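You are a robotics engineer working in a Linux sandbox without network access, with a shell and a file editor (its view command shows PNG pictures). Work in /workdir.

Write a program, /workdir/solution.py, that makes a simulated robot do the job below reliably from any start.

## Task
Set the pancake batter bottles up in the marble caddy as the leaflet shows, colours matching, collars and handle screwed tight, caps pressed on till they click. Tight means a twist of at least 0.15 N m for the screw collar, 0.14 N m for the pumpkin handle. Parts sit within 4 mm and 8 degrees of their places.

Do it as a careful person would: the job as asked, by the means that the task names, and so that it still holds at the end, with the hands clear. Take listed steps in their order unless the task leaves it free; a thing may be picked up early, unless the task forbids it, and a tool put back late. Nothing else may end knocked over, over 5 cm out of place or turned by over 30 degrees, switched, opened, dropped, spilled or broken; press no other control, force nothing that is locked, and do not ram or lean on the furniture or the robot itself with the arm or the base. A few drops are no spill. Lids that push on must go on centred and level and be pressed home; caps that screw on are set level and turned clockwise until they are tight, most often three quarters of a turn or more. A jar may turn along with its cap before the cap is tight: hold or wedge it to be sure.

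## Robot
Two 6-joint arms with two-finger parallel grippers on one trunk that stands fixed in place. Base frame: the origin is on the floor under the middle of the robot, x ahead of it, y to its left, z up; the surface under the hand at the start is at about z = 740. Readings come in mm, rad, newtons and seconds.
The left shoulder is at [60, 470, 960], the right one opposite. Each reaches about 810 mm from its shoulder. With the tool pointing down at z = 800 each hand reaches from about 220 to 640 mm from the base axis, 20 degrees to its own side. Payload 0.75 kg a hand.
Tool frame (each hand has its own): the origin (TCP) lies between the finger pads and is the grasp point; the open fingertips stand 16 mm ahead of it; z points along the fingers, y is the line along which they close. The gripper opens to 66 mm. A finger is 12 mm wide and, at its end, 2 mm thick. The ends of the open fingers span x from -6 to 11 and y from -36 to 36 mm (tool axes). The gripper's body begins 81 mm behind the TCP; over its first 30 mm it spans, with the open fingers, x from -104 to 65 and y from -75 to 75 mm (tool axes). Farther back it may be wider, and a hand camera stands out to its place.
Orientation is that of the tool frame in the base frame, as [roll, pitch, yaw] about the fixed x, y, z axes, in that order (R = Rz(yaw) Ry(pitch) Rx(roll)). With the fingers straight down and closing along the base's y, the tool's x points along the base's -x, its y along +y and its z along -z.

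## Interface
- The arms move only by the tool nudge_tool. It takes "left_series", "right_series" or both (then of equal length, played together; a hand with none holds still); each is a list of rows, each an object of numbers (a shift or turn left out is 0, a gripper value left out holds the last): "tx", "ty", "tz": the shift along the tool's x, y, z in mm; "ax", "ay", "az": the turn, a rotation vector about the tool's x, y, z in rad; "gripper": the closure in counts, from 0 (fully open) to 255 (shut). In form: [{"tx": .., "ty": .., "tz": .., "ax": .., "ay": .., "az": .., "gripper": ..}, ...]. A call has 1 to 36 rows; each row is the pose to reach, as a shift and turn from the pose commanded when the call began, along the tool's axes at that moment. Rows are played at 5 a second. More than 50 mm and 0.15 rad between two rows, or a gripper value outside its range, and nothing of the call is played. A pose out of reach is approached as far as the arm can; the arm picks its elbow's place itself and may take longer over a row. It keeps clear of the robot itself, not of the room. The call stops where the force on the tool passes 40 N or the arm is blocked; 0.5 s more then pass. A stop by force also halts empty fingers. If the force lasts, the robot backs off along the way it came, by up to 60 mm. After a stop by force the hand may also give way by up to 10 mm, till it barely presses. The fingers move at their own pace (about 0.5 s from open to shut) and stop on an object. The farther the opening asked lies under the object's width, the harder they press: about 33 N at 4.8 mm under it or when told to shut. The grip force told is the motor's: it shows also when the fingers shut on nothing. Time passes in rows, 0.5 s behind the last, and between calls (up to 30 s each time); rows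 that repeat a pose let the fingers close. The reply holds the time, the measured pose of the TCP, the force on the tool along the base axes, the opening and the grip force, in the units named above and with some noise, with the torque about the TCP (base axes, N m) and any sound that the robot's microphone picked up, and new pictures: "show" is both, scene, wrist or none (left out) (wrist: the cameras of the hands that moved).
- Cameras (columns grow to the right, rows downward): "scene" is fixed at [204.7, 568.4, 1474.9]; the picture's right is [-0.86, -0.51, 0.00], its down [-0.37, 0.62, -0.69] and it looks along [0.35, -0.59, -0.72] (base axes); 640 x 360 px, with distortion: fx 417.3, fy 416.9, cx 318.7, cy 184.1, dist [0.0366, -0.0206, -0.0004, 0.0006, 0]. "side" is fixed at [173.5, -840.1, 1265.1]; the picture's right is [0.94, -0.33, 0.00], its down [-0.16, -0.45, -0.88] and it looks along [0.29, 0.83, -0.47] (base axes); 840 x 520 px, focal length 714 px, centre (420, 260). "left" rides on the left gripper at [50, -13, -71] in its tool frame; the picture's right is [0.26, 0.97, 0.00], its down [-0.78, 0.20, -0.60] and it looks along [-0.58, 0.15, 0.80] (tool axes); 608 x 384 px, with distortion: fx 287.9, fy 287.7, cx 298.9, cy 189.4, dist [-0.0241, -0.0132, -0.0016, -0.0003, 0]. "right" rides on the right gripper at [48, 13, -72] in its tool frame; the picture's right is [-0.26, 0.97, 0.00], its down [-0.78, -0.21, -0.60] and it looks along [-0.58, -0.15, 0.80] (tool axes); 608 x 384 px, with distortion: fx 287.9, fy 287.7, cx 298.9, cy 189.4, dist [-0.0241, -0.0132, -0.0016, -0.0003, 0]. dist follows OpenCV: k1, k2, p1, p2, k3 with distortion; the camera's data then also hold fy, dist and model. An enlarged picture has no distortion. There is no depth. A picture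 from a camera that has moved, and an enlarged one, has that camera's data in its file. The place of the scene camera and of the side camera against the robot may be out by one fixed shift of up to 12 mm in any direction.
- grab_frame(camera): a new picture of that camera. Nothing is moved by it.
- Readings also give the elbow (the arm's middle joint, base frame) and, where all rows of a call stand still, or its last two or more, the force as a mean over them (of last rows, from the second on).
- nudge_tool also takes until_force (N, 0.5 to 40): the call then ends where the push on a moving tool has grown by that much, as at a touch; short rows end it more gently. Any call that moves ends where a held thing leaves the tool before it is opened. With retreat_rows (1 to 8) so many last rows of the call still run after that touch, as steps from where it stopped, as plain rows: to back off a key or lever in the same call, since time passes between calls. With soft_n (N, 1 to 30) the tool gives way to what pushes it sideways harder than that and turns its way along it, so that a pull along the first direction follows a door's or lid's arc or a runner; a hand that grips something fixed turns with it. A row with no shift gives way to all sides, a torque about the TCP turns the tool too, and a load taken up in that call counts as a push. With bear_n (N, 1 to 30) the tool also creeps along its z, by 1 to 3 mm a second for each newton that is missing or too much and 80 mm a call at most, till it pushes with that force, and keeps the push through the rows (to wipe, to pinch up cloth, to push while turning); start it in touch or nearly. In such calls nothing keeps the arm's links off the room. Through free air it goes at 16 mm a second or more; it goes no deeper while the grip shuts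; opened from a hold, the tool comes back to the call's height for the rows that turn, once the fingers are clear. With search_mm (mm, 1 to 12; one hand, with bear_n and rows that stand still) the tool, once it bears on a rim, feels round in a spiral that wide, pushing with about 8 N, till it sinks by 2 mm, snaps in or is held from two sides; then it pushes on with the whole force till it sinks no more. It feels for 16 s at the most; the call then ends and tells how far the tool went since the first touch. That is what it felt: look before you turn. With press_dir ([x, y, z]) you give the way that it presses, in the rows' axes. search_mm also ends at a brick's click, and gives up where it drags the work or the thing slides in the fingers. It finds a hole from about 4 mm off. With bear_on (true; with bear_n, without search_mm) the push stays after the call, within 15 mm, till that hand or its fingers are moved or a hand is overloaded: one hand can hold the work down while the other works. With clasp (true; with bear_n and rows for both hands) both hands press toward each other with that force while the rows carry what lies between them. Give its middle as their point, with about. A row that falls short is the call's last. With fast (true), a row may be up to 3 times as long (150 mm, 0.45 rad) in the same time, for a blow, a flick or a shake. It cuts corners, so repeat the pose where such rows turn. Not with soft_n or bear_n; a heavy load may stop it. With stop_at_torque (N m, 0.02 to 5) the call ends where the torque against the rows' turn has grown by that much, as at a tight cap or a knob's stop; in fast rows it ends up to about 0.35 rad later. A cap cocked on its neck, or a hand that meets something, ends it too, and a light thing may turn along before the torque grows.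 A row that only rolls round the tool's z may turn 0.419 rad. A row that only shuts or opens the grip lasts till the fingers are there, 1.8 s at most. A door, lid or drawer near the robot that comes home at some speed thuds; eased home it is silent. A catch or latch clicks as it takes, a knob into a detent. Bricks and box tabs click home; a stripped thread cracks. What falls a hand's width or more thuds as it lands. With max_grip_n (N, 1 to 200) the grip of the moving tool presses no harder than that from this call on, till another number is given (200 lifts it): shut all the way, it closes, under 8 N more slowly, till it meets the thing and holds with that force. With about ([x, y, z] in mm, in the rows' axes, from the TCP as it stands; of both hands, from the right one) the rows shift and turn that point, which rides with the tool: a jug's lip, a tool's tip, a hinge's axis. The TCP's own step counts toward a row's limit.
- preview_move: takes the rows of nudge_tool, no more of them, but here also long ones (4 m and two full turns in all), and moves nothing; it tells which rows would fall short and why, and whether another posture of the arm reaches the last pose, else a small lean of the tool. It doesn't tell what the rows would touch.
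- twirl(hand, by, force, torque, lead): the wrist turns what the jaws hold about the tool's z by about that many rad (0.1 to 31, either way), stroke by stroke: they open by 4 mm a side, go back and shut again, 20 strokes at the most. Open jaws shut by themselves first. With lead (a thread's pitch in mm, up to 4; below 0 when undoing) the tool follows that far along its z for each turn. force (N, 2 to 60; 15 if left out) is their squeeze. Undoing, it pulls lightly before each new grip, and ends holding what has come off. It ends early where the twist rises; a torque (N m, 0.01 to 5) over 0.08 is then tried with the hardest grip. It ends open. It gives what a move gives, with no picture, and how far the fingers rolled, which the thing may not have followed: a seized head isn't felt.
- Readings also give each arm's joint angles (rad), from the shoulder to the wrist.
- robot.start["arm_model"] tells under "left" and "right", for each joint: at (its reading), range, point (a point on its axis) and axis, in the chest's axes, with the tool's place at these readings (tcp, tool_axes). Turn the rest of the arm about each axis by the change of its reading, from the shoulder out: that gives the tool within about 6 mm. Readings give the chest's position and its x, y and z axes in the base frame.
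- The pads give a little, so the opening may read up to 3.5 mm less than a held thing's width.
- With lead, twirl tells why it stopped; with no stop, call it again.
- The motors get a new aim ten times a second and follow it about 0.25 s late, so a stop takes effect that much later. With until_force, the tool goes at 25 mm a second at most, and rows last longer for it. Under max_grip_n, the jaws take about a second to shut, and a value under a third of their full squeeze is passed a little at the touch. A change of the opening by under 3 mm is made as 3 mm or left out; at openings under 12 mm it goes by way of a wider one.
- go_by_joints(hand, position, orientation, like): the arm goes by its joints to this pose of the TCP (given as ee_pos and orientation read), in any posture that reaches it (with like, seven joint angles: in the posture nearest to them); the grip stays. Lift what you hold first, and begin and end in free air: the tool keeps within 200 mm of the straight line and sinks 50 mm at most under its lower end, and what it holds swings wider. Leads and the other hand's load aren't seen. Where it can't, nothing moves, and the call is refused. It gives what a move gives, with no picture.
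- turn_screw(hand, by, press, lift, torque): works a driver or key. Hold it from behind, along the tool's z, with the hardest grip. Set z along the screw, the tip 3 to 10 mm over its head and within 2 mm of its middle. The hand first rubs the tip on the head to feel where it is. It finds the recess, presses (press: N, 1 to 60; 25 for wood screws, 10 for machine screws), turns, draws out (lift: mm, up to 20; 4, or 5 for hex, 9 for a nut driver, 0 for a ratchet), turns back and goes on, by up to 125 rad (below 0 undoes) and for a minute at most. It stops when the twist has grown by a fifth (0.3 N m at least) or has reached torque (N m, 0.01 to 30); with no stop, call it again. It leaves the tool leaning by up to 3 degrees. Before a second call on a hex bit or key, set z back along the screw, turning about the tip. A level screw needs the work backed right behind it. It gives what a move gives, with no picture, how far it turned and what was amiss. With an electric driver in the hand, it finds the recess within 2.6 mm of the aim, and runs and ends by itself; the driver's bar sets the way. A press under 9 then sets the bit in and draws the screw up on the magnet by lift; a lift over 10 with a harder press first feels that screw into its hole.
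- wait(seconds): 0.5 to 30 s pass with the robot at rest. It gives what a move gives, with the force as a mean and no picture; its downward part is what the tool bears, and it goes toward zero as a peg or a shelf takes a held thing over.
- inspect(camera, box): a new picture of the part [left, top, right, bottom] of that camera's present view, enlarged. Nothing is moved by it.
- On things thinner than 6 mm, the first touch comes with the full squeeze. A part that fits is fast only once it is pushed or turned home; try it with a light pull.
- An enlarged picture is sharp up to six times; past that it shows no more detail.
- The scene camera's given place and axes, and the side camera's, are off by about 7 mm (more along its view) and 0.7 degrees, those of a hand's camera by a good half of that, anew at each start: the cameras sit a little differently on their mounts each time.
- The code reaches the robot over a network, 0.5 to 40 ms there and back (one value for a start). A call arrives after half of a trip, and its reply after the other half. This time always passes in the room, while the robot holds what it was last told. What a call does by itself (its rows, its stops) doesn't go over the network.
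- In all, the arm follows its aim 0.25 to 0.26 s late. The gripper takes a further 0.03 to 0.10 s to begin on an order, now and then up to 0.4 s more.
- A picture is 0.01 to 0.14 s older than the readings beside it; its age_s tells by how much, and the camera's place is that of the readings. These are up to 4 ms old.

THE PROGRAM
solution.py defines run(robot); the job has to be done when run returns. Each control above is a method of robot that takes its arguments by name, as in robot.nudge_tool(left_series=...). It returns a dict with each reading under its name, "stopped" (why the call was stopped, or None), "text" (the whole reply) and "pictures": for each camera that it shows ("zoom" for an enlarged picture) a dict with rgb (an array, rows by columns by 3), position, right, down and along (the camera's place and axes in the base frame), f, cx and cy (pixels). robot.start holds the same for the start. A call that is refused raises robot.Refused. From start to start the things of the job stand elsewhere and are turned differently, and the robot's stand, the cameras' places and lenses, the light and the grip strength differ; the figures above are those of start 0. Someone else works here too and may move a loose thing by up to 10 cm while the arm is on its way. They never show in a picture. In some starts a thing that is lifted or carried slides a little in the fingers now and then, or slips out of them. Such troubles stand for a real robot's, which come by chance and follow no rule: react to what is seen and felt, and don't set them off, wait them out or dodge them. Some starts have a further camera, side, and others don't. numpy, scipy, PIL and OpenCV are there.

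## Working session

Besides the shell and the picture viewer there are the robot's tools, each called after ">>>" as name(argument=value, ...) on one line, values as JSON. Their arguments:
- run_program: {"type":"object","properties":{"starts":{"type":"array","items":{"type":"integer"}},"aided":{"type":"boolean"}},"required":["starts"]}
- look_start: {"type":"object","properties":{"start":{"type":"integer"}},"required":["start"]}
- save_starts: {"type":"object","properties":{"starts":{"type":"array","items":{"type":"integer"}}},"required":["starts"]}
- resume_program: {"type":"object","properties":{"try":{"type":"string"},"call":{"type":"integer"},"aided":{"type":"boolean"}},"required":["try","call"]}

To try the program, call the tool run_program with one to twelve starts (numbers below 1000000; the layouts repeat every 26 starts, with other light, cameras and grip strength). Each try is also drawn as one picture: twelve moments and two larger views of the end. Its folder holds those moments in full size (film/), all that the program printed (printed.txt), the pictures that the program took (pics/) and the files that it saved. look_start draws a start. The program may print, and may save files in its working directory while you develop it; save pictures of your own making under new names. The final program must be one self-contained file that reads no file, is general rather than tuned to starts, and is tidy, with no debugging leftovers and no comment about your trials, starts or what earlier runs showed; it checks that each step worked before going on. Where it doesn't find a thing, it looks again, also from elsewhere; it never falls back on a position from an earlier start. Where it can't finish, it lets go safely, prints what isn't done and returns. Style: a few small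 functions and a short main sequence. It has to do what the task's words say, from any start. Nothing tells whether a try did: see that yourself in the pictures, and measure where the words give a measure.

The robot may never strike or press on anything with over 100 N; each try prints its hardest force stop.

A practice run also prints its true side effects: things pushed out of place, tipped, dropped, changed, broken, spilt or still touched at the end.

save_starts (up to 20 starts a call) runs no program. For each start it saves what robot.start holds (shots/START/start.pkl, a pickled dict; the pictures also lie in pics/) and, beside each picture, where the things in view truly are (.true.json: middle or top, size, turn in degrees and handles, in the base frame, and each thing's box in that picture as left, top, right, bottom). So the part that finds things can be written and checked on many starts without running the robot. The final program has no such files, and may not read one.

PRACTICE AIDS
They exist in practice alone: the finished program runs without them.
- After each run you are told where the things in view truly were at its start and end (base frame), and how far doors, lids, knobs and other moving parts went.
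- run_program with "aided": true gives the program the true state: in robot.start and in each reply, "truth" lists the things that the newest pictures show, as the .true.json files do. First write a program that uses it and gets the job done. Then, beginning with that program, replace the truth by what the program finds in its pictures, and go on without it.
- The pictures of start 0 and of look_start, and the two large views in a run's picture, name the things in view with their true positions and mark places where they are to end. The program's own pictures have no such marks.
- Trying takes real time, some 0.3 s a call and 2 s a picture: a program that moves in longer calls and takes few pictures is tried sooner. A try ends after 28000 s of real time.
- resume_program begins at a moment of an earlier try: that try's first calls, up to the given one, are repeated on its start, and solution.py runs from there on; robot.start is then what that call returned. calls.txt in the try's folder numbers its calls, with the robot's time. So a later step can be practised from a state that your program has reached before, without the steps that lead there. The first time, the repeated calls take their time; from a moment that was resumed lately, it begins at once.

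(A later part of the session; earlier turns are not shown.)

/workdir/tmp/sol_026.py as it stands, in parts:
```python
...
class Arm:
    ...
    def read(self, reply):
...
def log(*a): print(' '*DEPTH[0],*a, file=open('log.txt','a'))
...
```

>>> run_program(starts=[52,54,56,57,58,59,61,63], aided=true)

```text
start 52: the program ran to its end; ended at 2310 s after 1277 calls; force stops 0; side effects: none; picture: runs/026_start52/film.png
truly, at the start (base frame, mm): batter bottle middle [351.0, 92.0, 795.0], turned -144.0 degrees; piping nozzle middle [605.0, -237.0, 759.0], turned 133.0 degrees; batter bottle middle [703.0, 204.0, 795.0], turned 6.0 degrees; piping nozzle middle [459.0, -154.0, 759.0], turned -93.0 degrees; batter bottle middle [346.0, -27.0, 795.0], turned -175.0 degrees; piping nozzle middle [456.0, -207.0, 759.0], turned 137.0 degrees; screw collar middle [483.0, -388.0, 750.0], turned -132.0 degrees; nozzle cap middle [582.0, -152.0, 751.0], turned 147.0 degrees; screw collar middle [590.0, -317.0, 750.0], turned -23.0 degrees; nozzle cap middle [647.0, -151.0, 751.0], turned 147.0 degrees; screw collar middle [691.0, -317.0, 750.0], turned 48.0 degrees; nozzle cap middle [504.0, -214.0, 751.0], turned -144.0 degrees; pumpkin handle middle [395.0, 235.0, 755.0], turned -87.0 degrees; marble caddy middle [540.0, -10.0, 765.0], turned -90.0 degrees; sugar pumpkin middle [430.0, 440.0, 769.0], turned -90.0 degrees; handle rest middle [650.0, 290.0, 760.0], turned -90.0 degrees
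truly, at the end (base frame, mm): batter bottle middle [511.0, 40.0, 803.0], turned -91.0 degrees; piping nozzle middle [597.0, -11.0, 869.0], turned -179.0 degrees; batter bottle middle [511.0, -60.0, 803.0], turned -2.0 degrees; piping nozzle middle [511.0, 40.0, 869.0], turned -40.0 degrees; batter bottle middle [598.0, -10.0, 803.0], turned 89.0 degrees; piping nozzle middle [511.0, -60.0, 869.0], turned 174.0 degrees; screw collar middle [511.0, 40.0, 846.0], turned -176.0 degrees; nozzle cap middle [511.0, 40.0, 887.0], turned 144.0 degrees; screw collar middle [511.0, -60.0, 846.0], turned -165.0 degrees; nozzle cap middle [511.0, -60.0, 887.0], turned 131.0 degrees; screw collar middle [598.0, -10.0, 846.0], turned -80.0 degrees; nozzle cap middle [597.0, -11.0, 887.0], turned 133.0 degrees; pumpkin handle middle [540.0, -10.0, 864.0], turned 86.0 degrees; sugar pumpkin middle [430.0, 440.0, 769.0], turned -90.0 degrees; fence biscuit middle [430.0, 522.0, 771.0], turned -90.0 degrees; bat biscuit middle [485.0, 530.0, 781.0], turned -90.0 degrees
Trouble: the green bottle does not sit right.

start 54: the program ran to its end; ended at 1587 s after 861 calls; force stops 0; side effects: none; picture: runs/026_start54/film.png
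truly, at the start (base frame, mm): batter bottle middle [483.0, 231.0, 795.0], turned -19.0 degrees; piping nozzle middle [348.0, -40.0, 759.0], turned 173.0 degrees; batter bottle middle [645.0, 88.0, 795.0], turned 6.0 degrees; piping nozzle middle [264.0, -213.0, 759.0], turned -124.0 degrees; batter bottle middle [511.0, 82.0, 795.0], turned -99.0 degrees; piping nozzle middle [587.0, -299.0, 759.0], turned 122.0 degrees; screw collar middle [627.0, -408.0, 750.0], turned 7.0 degrees; nozzle cap middle [657.0, -285.0, 751.0], turned 145.0 degrees; screw collar middle [318.0, -327.0, 750.0], turned 143.0 degrees; nozzle cap middle [406.0, -67.0, 751.0], turned -8.0 degrees; screw collar middle [385.0, -186.0, 750.0], turned -96.0 degrees; nozzle cap middle [469.0, -195.0, 751.0], turned -101.0 degrees; pumpkin handle middle [567.0, 241.0, 755.0], turned 165.0 degrees; marble caddy middle [540.0, -60.0, 765.0], turned -90.0 degrees
truly, at the end (base frame, mm): batter bottle middle [511.0, -10.0, 803.0], turned -90.0 degrees; piping nozzle middle [598.0, -60.0, 869.0], turned -162.0 degrees; batter bottle middle [511.0, -110.0, 803.0], turned -1.0 degrees; piping nozzle middle [511.0, -109.0, 869.0], turned 135.0 degrees; batter bottle middle [598.0, -60.0, 803.0], turned -90.0 degrees; piping nozzle middle [512.0, -10.0, 869.0], turned 93.0 degrees; screw collar middle [511.0, -10.0, 846.0], turned -152.0 degrees; nozzle cap middle [512.0, -10.0, 887.0], turned 169.0 degrees; screw collar middle [511.0, -110.0, 846.0], turned 108.0 degrees; nozzle cap middle [511.0, -109.0, 887.0], turned 17.0 degrees; screw collar middle [598.0, -60.0, 846.0], turned 76.0 degrees; nozzle cap middle [598.0, -60.0, 887.0], turned -130.0 degrees; pumpkin handle middle [540.0, -60.0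, 864.0], turned 173.0 degrees; sugar pumpkin middle [430.0, 390.0, 769.0], turned -90.0 degrees; fence biscuit middle [430.0, 472.0, 771.0], turned -90.0 degrees; bat biscuit middle [485.0, 480.0, 781.0], turned -90.0 degrees

start 56: the program ran to its end; ended at 2045 s after 1105 calls; force stops 0; side effects: none; picture: runs/026_start56/film.png
truly, at the start (base frame, mm): batter bottle middle [760.0, 318.0, 795.0], turned 119.0 degrees; piping nozzle middle [467.0, -241.0, 759.0], turned 90.0 degrees; batter bottle middle [554.0, 164.0, 795.0], turned 49.0 degrees; piping nozzle middle [490.0, -150.0, 759.0], turned -167.0 degrees; batter bottle middle [337.0, 64.0, 795.0], turned -43.0 degrees; piping nozzle middle [701.0, -345.0, 759.0], turned 154.0 degrees; screw collar middle [546.0, -307.0, 750.0], turned 160.0 degrees; nozzle cap middle [566.0, -167.0, 751.0], turned 52.0 degrees; screw collar middle [326.0, -230.0, 750.0], turned -25.0 degrees; nozzle cap middle [433.0, -163.0, 751.0], turned -136.0 degrees; screw collar middle [322.0, -10.0, 750.0], turned -156.0 degrees; nozzle cap middle [584.0, -250.0, 751.0], turned 4.0 degrees; pumpkin handle middle [338.0, 226.0, 755.0], turned 4.0 degrees; marble caddy middle [540.0, -10.0, 765.0], turned -90.0 degrees
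truly, at the end (base frame, mm): batter bottle middle [512.0, 40.0, 803.0], turned 90.0 degrees; piping nozzle middle [598.0, -10.0, 869.0], turned 53.0 degrees; batter bottle middle [511.0, -60.0, 803.0], turned 89.0 degrees; piping nozzle middle [511.0, 40.0, 869.0], turned 140.0 degrees; batter bottle middle [599.0, -10.0, 803.0], turned -90.0 degrees; piping nozzle middle [511.0, -59.0, 869.0], turned -159.0 degrees; screw collar middle [512.0, 40.0, 846.0], turned 6.0 degrees; nozzle cap middle [511.0, 40.0, 887.0], turned 41.0 degrees; screw collar middle [511.0, -60.0, 846.0], turned 103.0 degrees; nozzle cap middle [511.0, -59.0, 887.0], turned 113.0 degrees; screw collar middle [599.0, -10.0, 846.0], turned -26.0 degrees; nozzle cap middle [598.0, -10.0, 887.0], turned 56.0 degrees; pumpkin handle middle [540.0, -10.0, 864.0], turned 29.0 degrees; sugar pumpkin middle [430.0, 440.0, 769.0], turned -90.0 degrees; fence biscuit middle [430.0, 522.0, 771.0], turned -90.0 degrees; bat biscuit middle [485.0, 530.0, 781.0], turned -90.0 degrees
Trouble: the purple cap is not where it was.
Trouble: the left arm was stopped: stopped in row 4 (left hand): the held thing left the tool; the commanded pose is now the measured one.

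start 57: the program ran to its end; ended at 1667 s after 890 calls; force stops 0; side effects: none; picture: runs/026_start57/film.png
truly, at the start (base frame, mm): batter bottle middle [472.0, 301.0, 795.0], turned 138.0 degrees; piping nozzle middle [524.0, -129.0, 759.0], turned -73.0 degrees; batter bottle middle [758.0, 290.0, 795.0], turned 9.0 degrees; piping nozzle middle [460.0, -179.0, 759.0], turned -40.0 degrees; batter bottle middle [566.0, 297.0, 795.0], turned -97.0 degrees; piping nozzle middle [303.0, 13.0, 759.0], turned -142.0 degrees; screw collar middle [586.0, -237.0, 750.0], turned 38.0 degrees; nozzle cap middle [503.0, -36.0, 751.0], turned 162.0 degrees; screw collar middle [363.0, -115.0, 750.0], turned 143.0 degrees; nozzle cap middle [586.0, -83.0, 751.0], turned -153.0 degrees; screw collar middle [380.0, 136.0, 750.0], turned -13.0 degrees; nozzle cap middle [480.0, -76.0, 751.0], turned -170.0 degrees; pumpkin handle middle [745.0, 428.0, 755.0], turned -7.0 degrees; marble caddy middle [540.0, 90.0, 765.0], turned -90.0 degrees
truly, at the end (base frame, mm): batter bottle middle [510.0, 141.0, 803.0], turned 180.0 degrees; piping nozzle middle [511.0, 40.0, 869.0], turned -102.0 degrees; batter bottle middle [511.0, 39.0, 803.0], turned 0.0 degrees; piping nozzle middle [510.0, 140.0, 869.0], turned -16.0 degrees; batter bottle middle [598.0, 91.0, 803.0], turned 180.0 degrees; piping nozzle middle [598.0, 90.0, 869.0], turned -52.0 degrees; screw collar middle [510.0, 141.0, 846.0], turned -79.0 degrees; nozzle cap middle [510.0, 140.0, 887.0], turned -159.0 degrees; screw collar middle [511.0, 39.0, 846.0], turned 33.0 degrees; nozzle cap middle [511.0, 40.0, 887.0], turned -158.0 degrees; screw collar middle [598.0,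 91.0, 846.0], turned 173.0 degrees; nozzle cap middle [598.0, 90.0, 887.0], turned 175.0 degrees; pumpkin handle middle [540.0, 90.0, 864.0], turned -70.0 degrees; sugar pumpkin middle [430.0, 540.0, 769.0], turned -90.0 degrees; fence biscuit middle [430.0, 622.0, 771.0], turned -90.0 degrees; bat biscuit middle [485.0, 630.0, 781.0], turned -90.0 degrees

start 58: the program ran to its end; ended at 1806 s after 975 calls; force stops 0; side effects: none; picture: runs/026_start58/film.png
truly, at the start (base frame, mm): batter bottle middle [514.0, 201.0, 795.0], turned -56.0 degrees; piping nozzle middle [589.0, -159.0, 759.0], turned -3.0 degrees; batter bottle middle [422.0, 141.0, 795.0], turned -61.0 degrees; piping nozzle middle [353.0, -48.0, 759.0], turned 76.0 degrees; batter bottle middle [396.0, 257.0, 795.0], turned 33.0 degrees; piping nozzle middle [541.0, -243.0, 759.0], turned -31.0 degrees; screw collar middle [415.0, -231.0, 750.0], turned -72.0 degrees; nozzle cap middle [724.0, -326.0, 751.0], turned -62.0 degrees; screw collar middle [445.0, -161.0, 750.0], turned 148.0 degrees; nozzle cap middle [608.0, -220.0, 751.0], turned -10.0 degrees; screw collar middle [473.0, -301.0, 750.0], turned 113.0 degrees; nozzle cap middle [288.0, -201.0, 751.0], turned 69.0 degrees; pumpkin handle middle [538.0, 367.0, 766.0], turned 36.0 degrees; marble caddy middle [540.0, -10.0, 765.0], turned -90.0 degrees; sugar pumpkin middle [404.0, 435.0, 769.0], turned -86.0 degrees; handle rest middle [650.0, 290.0, 760.0], turned -90.0 degrees
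truly, at the end (base frame, mm): batter bottle middle [512.0, 40.0, 803.0], turned -92.0 degrees; piping nozzle middle [512.0, 41.0, 869.0], turned -30.0 degrees; batter bottle middle [511.0, -61.0, 803.0], turned 180.0 degrees; piping nozzle middle [598.0, -11.0, 869.0], turned 108.0 degrees; batter bottle middle [598.0, -11.0, 803.0], turned 90.0 degrees; piping nozzle middle [511.0, -61.0, 869.0], turned 23.0 degrees; screw collar middle [512.0, 40.0, 846.0], turned 75.0 degrees; nozzle cap middle [512.0, 41.0, 887.0], turned -38.0 degrees; screw collar middle [511.0, -61.0, 846.0], turned -51.0 degrees; nozzle cap middle [511.0, -61.0, 887.0], turned 8.0 degrees; screw collar middle [598.0, -11.0, 846.0], turned -82.0 degrees; nozzle cap middle [598.0, -11.0, 887.0], turned -2.0 degrees; pumpkin handle middle [540.0, -10.0, 864.0], turned 46.0 degrees; sugar pumpkin middle [404.0, 435.0, 769.0], turned -86.0 degrees; fence biscuit middle [398.0, 517.0, 771.0], turned -86.0 degrees; bat biscuit middle [452.0, 529.0, 781.0], turned -86.0 degrees

start 59: the program ran to its end; ended at 1754 s after 948 calls; force stops 0; side effects: none; picture: runs/026_start59/film.png
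truly, at the start (base frame, mm): batter bottle middle [446.0, 340.0, 795.0], turned 124.0 degrees; piping nozzle middle [647.0, -312.0, 759.0], turned 172.0 degrees; batter bottle middle [569.0, 241.0, 795.0], turned 162.0 degrees; piping nozzle middle [408.0, -210.0, 759.0], turned -136.0 degrees; batter bottle middle [639.0, 262.0, 795.0], turned -90.0 degrees; piping nozzle middle [648.0, -169.0, 759.0], turned 77.0 degrees; screw collar middle [475.0, -321.0, 750.0], turned 16.0 degrees; nozzle cap middle [560.0, -176.0, 751.0], turned -46.0 degrees; screw collar middle [302.0, -161.0, 750.0], turned -178.0 degrees; nozzle cap middle [396.0, -20.0, 751.0], turned -91.0 degrees; screw collar middle [504.0, -119.0, 750.0], turned 87.0 degrees; nozzle cap middle [562.0, -300.0, 751.0], turned 128.0 degrees; pumpkin handle middle [385.0, 160.0, 755.0], turned 2.0 degrees; marble caddy middle [540.0, 40.0, 765.0], turned -90.0 degrees; sugar pumpkin middle [430.0, 490.0, 769.0], turned -90.0 degrees
truly, at the end (base frame, mm): batter bottle middle [511.0, 90.0, 803.0], turned 179.0 degrees; piping nozzle middle [599.0, 40.0, 869.0], turned 173.0 degrees; batter bottle middle [511.0, -11.0, 803.0], turned 180.0 degrees; piping nozzle middle [511.0, -10.0, 869.0], turned 153.0 degrees; batter bottle middle [598.0, 40.0, 803.0], turned -90.0 degrees; piping nozzle middle [511.0, 91.0, 869.0], turned 128.0 degrees; screw collar middle [511.0, 90.0, 846.0], turned -62.0 degrees; nozzle cap middle [511.0, 91.0, 887.0], turned 26.0 degrees; screw collar middle [511.0, -11.0, 846.0], turned 97.0 degrees; nozzle cap middle [511.0, -10.0, 887.0], turned -69.0 degrees; screw collar middle [598.0, 40.0, 846.0], turned 2.0 degrees; nozzle cap middle [599.0, 40.0, 887.0],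 turned 76.0 degrees; pumpkin handle middle [540.0, 40.0, 864.0], turned 165.0 degrees; sugar pumpkin middle [430.0, 490.0, 769.0], turned -90.0 degrees; fence biscuit middle [430.0, 572.0, 771.0], turned -90.0 degrees; bat biscuit middle [485.0, 580.0, 781.0], turned -90.0 degrees
Trouble: the nozzle is not where it was.

start 61: the program ran to its end; ended at 1804 s after 966 calls; force stops 0; side effects: none; picture: runs/026_start61/film.png
truly, at the start (base frame, mm): batter bottle middle [375.0, 275.0, 795.0], turned 98.0 degrees; piping nozzle middle [615.0, -185.0, 759.0], turned -25.0 degrees; batter bottle middle [480.0, 358.0, 795.0], turned 24.0 degrees; piping nozzle middle [433.0, -89.0, 759.0], turned -31.0 degrees; batter bottle middle [389.0, 136.0, 795.0], turned -176.0 degrees; piping nozzle middle [484.0, -93.0, 759.0], turned -6.0 degrees; screw collar middle [291.0, -29.0, 750.0], turned -64.0 degrees; nozzle cap middle [386.0, -171.0, 751.0], turned 36.0 degrees; screw collar middle [318.0, 134.0, 750.0], turned 102.0 degrees; nozzle cap middle [542.0, -223.0, 751.0], turned -140.0 degrees; screw collar middle [565.0, -108.0, 750.0], turned -136.0 degrees; nozzle cap middle [362.0, -129.0, 751.0], turned -160.0 degrees; pumpkin handle middle [575.0, 327.0, 755.0], turned 169.0 degrees; marble caddy middle [540.0, 90.0, 765.0], turned -90.0 degrees
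truly, at the end (base frame, mm): batter bottle middle [511.0, 140.0, 803.0], turned 0.0 degrees; piping nozzle middle [598.0, 89.0, 869.0], turned 32.0 degrees; batter bottle middle [511.0, 40.0, 803.0], turned -90.0 degrees; piping nozzle middle [511.0, 140.0, 869.0], turned -3.0 degrees; batter bottle middle [598.0, 90.0, 803.0], turned -90.0 degrees; piping nozzle middle [511.0, 40.0, 869.0], turned -55.0 degrees; screw collar middle [511.0, 140.0, 846.0], turned -170.0 degrees; nozzle cap middle [511.0, 140.0, 887.0], turned -4.0 degrees; screw collar middle [511.0, 40.0, 846.0], turned -110.0 degrees; nozzle cap middle [511.0, 40.0, 887.0], turned -154.0 degrees; screw collar middle [598.0, 90.0, 846.0], turned 84.0 degrees; nozzle cap middle [598.0, 89.0, 887.0], turned -130.0 degrees; pumpkin handle middle [540.0, 90.0, 864.0], turned -32.0 degrees; sugar pumpkin middle [430.0, 540.0, 769.0], turned -90.0 degrees; fence biscuit middle [430.0, 622.0, 771.0], turned -90.0 degrees; bat biscuit middle [485.0, 630.0, 781.0], turned -90.0 degrees

start 63: the program ran to its end; ended at 1976 s after 1130 calls; force stops 0; side effects: none; picture: runs/026_start63/film.png
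truly, at the start (base frame, mm): batter bottle middle [614.0, 91.0, 795.0], turned -114.0 degrees; piping nozzle middle [388.0, -25.0, 759.0], turned 124.0 degrees; batter bottle middle [576.0, 305.0, 795.0], turned -102.0 degrees; piping nozzle middle [352.0, -296.0, 759.0], turned 50.0 degrees; batter bottle middle [536.0, 238.0, 795.0], turned -178.0 degrees; piping nozzle middle [675.0, -379.0, 759.0], turned -137.0 degrees; screw collar middle [577.0, -208.0, 750.0], turned -13.0 degrees; nozzle cap middle [404.0, -228.0, 751.0], turned -26.0 degrees; screw collar middle [621.0, -284.0, 750.0], turned 13.0 degrees; nozzle cap middle [539.0, -265.0, 751.0], turned 39.0 degrees; screw collar middle [382.0, -121.0, 750.0], turned -40.0 degrees; nozzle cap middle [672.0, -263.0, 751.0], turned -34.0 degrees; pumpkin handle middle [641.0, 154.0, 755.0], turned -95.0 degrees; marble caddy middle [590.0, -60.0, 765.0], turned -90.0 degrees; sugar pumpkin middle [480.0, 390.0, 769.0], turned -90.0 degrees
truly, at the end (base frame, mm): batter bottle middle [561.0, -10.0, 803.0], turned -90.0 degrees; piping nozzle middle [648.0, -60.0, 869.0], turned 122.0 degrees; batter bottle middle [561.0, -110.0, 803.0], turned -92.0 degrees; piping nozzle middle [561.0, -10.0, 869.0], turned -5.0 degrees; batter bottle middle [648.0, -59.0, 803.0], turned -180.0 degrees; piping nozzle middle [562.0, -110.0, 869.0], turned -126.0 degrees; screw collar middle [561.0, -10.0, 846.0], turned 167.0 degrees; nozzle cap middle [561.0, -10.0, 887.0], turned -57.0 degrees; screw collar middle [561.0, -110.0, 846.0], turned -128.0 degrees; nozzle cap middle [562.0, -110.0, 887.0], turned 24.0 degrees; screw collar middle [648.0, -59.0, 846.0], turned -179.0 degrees; nozzle cap middle [648.0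, -60.0, 887.0], turned -57.0 degrees; pumpkin handle middle [590.0, -60.0, 864.0], turned 37.0 degrees; sugar pumpkin middle [480.0, 390.0, 769.0], turned -90.0 degrees; fence biscuit middle [480.0, 472.0, 771.0], turned -90.0 degrees; bat biscuit middle [535.0, 480.0, 781.0], turned -90.0 degrees
```

```bash
cd /workdir; cp -r src tmp/src_026; cat > tools/summ.py <<'E'
"""Per step of each try: dips, stirs, relays, final torque, troubles."""
import sys,re,glob
for d in sorted(glob.glob(f'/workdir/runs/{sys.argv[1]}_start*')):
    L=open(d+'/log.txt').read(); out=[]
    for blk in re.split(r'^ *set_up ',L,flags=re.M)[1:]:
        name=re.match(r'#\d+ t\d+ (.*)',blk)[1].split(); kind=[w for w in name if w in('bottle','nozzle','collar','cap','handle')][0]
        dips=len(re.findall(r'^ +lower ',blk,re.M))-(kind=='bottle'); s=f'{kind[:3]}{dips}'
        s+='s'*len(re.findall(r'^ +stir ',blk,re.M))+'R'*len(re.findall(r'^ +relay ',blk,re.M))
        if kind in('collar','handle'):
            T=re.findall(r'stroke .* T \[ *\S+ +\S+ +(\S+?) *\]',blk); n=len(re.findall('torque grew',blk))
            if T: s+=f'({len(T)},{n},{T[-1]})'
        if kind=='cap':
            F=re.findall(r'press .* F \[ *\S+ +\S+ +(\S+?) *\]',blk); s+=f'({len(F)},{max(map(float,F),default=0):.0f}{"" if "snap" in blk else " NOCLICK"})'
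        if 'FAILED' in blk: s+='!'
        out.append(s)
    print(d.split('start')[1],*out)
E
python tools/summ.py 026; grep -B16 "does not sit right" runs/026_start52/log.txt | cut -c1-200; grep -B8 -A3 "held thing left" runs/026_start56/log.txt | cut -c1-160 | head -14; grep -E "found|examined" runs/026_start56/log.txt | cut -c1-160
```

```text
52 bot1s bot1s! bot1s bot1s noz1 noz1 noz1 col2ss(20,1,0.31) col1s(20,1,0.32) col1s(93,1,0.32) cap1(2,15) cap1(1,13) cap1(2,14) han7R(25,2,0.3)
54 bot1 bot1s bot1 noz1s noz1 noz1s col1s(20,1,0.33) col1(20,1,0.32) col1s(26,1,0.37) cap1(3,16) cap1(4,17) cap1(3,16) han1R(17,1,0.31)
56 bot1s bot1s bot1s noz1 noz1s noz1s col2ss(20,1,0.33) col1s(20,1,0.31) col1s(87,1,0.33) cap0(0,0 NOCLICK)! cap1(2,16) cap1(2,15) cap2ss(3,16) han0! han1(18,1,0.3)
57 bot1s bot1 bot1s noz1s noz1 noz1 col1(21,1,0.37) col1s(20,1,0.33) col1(24,1,0.38) cap1s(4,20) cap1s(3,15) cap1s(2,14) han1R(25,2,0.29)
58 bot1s bot1s bot1s noz1 noz1 noz1s col1(20,1,0.36) col1s(20,1,0.3) col1s(67,1,0.3) cap1s(2,14) cap1s(2,13) cap1(2,14) han2R(22,1,0.73)
59 bot1s bot1 bot1 noz1s noz0! noz1s noz1 col1s(26,1,0.3) col1s(19,1,0.28) col1(54,1,0.31) cap1s(3,14) cap2ss(3,15) cap1(2,13) han1(18,1,0.3)
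61 bot1 bot1s bot2ss noz1s noz2ss noz1 col1s(22,1,0.37) col2s(19,1,0.31) col1R(23,1,0.29) cap1(3,15) cap1(3,17) cap1(2,15) han1R(26,2,0.28)
63 bot1sR bot1sR bot1s noz1 noz1 noz1 col2ss(24,1,0.29) col1s(20,1,0.28) col2s(90,1,0.34) cap1(2,15) cap1(2,14) cap2ss(4,16) han1(18,1,0.31)
     -> off [-3.68 -6.04 52.66] tilt [-0.33 -0.51 -2.02]
   settle 1 [ 0.05 -1.07  3.97] [-0.2 -0.4  0.1]
   settle 8 [-0.74 -0.09 -2.72] [-0.2  0.2  0.1]
   watch az -176 el 18 far 299
   fit green bottle 0.76 pivot [-0.99  0.54  0.56] turn [-0.27  0.27  0.42] r [-3.3 -0.7  0.2] 0.65 n219 l [-0.9  0.9 -0.1] 0.71 n158 v0096_bottle
     -> off [ 0.26 -0.34 32.32] tilt [-0.64  0.3   0.66]
   settle 0 [ 0.26 -0.34 -0.68] [-0.6  0.3  0.7]
     lower [512.7 -51.8 771.7] F [-1.7  0.6 -0.7] T [0.02 0.08 0.03] 0.06 w 25.8 30.5
     stir [513.  -52.9 767.9] F [-1.5  1.5 -0.8] T [-0.22 -0.05 -0.01] 0.11 w 25.8 30.7
   fit green bottle 0.73 pivot [ 1.03 -0.52 -1.15] turn [ 0.31  2.04 -1.39] r [-2.2 -0.2 -0.3] 0.68 n221 l [-0.2  1.1 -0.4] 0.75 n146 v0104_bottle
     -> off [-2.06  0.5  18.29] tilt [ 0.15  2.75 -0.74]
     lower [515.9 -57.7 762.8] F [-1.4  2.6  4.6] T [0.17 0.12 0.16] 0.11 w 25.8 30.7
  let_go #105 t216 left green bottle
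  check #107 t219 left green bottle [512. -52. 748.] 8.00
   fit green bottle 0.71 pivot [-1.5   0.16 -0.02] turn [ 0.12  1.49 -0.71] r [-1.8  0.  -0.3] 0.69 n228 l [-2.2  1.   0.5] 0.67 n117 v0111_bottle
     -> off [-4.05  0.38  0.01] tilt [ 0.12  1.49 -0.71]
   FAILED Failed('the green bottle does not sit right')
 == saved c0942_handle_None t 1660 cpu 75
 set_up #942 t1660 handle
  pick #942 t1660 left handle [ -4.   0. 160.]
   fit handle 0.76 pivot [ 0.09  0.24 -0.87] turn [ 2.15 -0.14  0.17]  v0946_handle
   settle 1 [ 0.11 -0.33  2.26] [ 0.  -0.2  0.3]
   settle 7 [-0.   -0.56  0.8 ] [ 0.  -0.  -0.1]
     grip [338.3 154.1 766.4] F [-0.4  1.4  0.1] T [-0.01 -0.05  0.  ] 0.05 w 41.2 4.3
     grip [338.4 154.  766.5] F [-1.   0.8 -0.1] T [-0.02 -0.02  0.01] 0.03 w 40.1 18.7
      ! 959 nudge_tool stopped in row 4 (left hand): the held thing left the tool; the commanded pose is now the measured one []
   FAILED Failed('the left arm was stopped: stopped in row 4 (left hand): the held thing left the tool; the commanded pose is now the measured one')
 withdraw #959 t1686
 look_again #962 t1692
  fit caddy 0.79 pivot [-0.05  0.14  0.24] turn [-0.   -0.    0.09] 
  found purple cap [ 626. -234.  740.] l0 0.84
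   examined purple cap ['0.77 l0 h-163', '0.52 l180 h84', '0.35 l90 h-109', '0.35 l90 h157', '0.35 l90 h-112', '0.34 l90 h-22', '0.34 l90 h157']
  found handle [351. 307. 748.] l85 0.93
```

```bash
cd /workdir; wc -l src/*; ls runs | tail -12
```

```text
   86 src/10_geom.py
  187 src/20_arm.py
  150 src/25_shapes.py
   74 src/30_view.py
   70 src/40_calib.py
  123 src/50_fit.py
  108 src/55_find.py
  122 src/60_plan.py
  172 src/70_cell.py
  325 src/80_steps.py
   80 src/90_main.py
 1497 total
025_start13
025_start14
025_start16
025_start19
026_start52
026_start54
026_start56
026_start57
026_start58
026_start59
026_start61
026_start63
```

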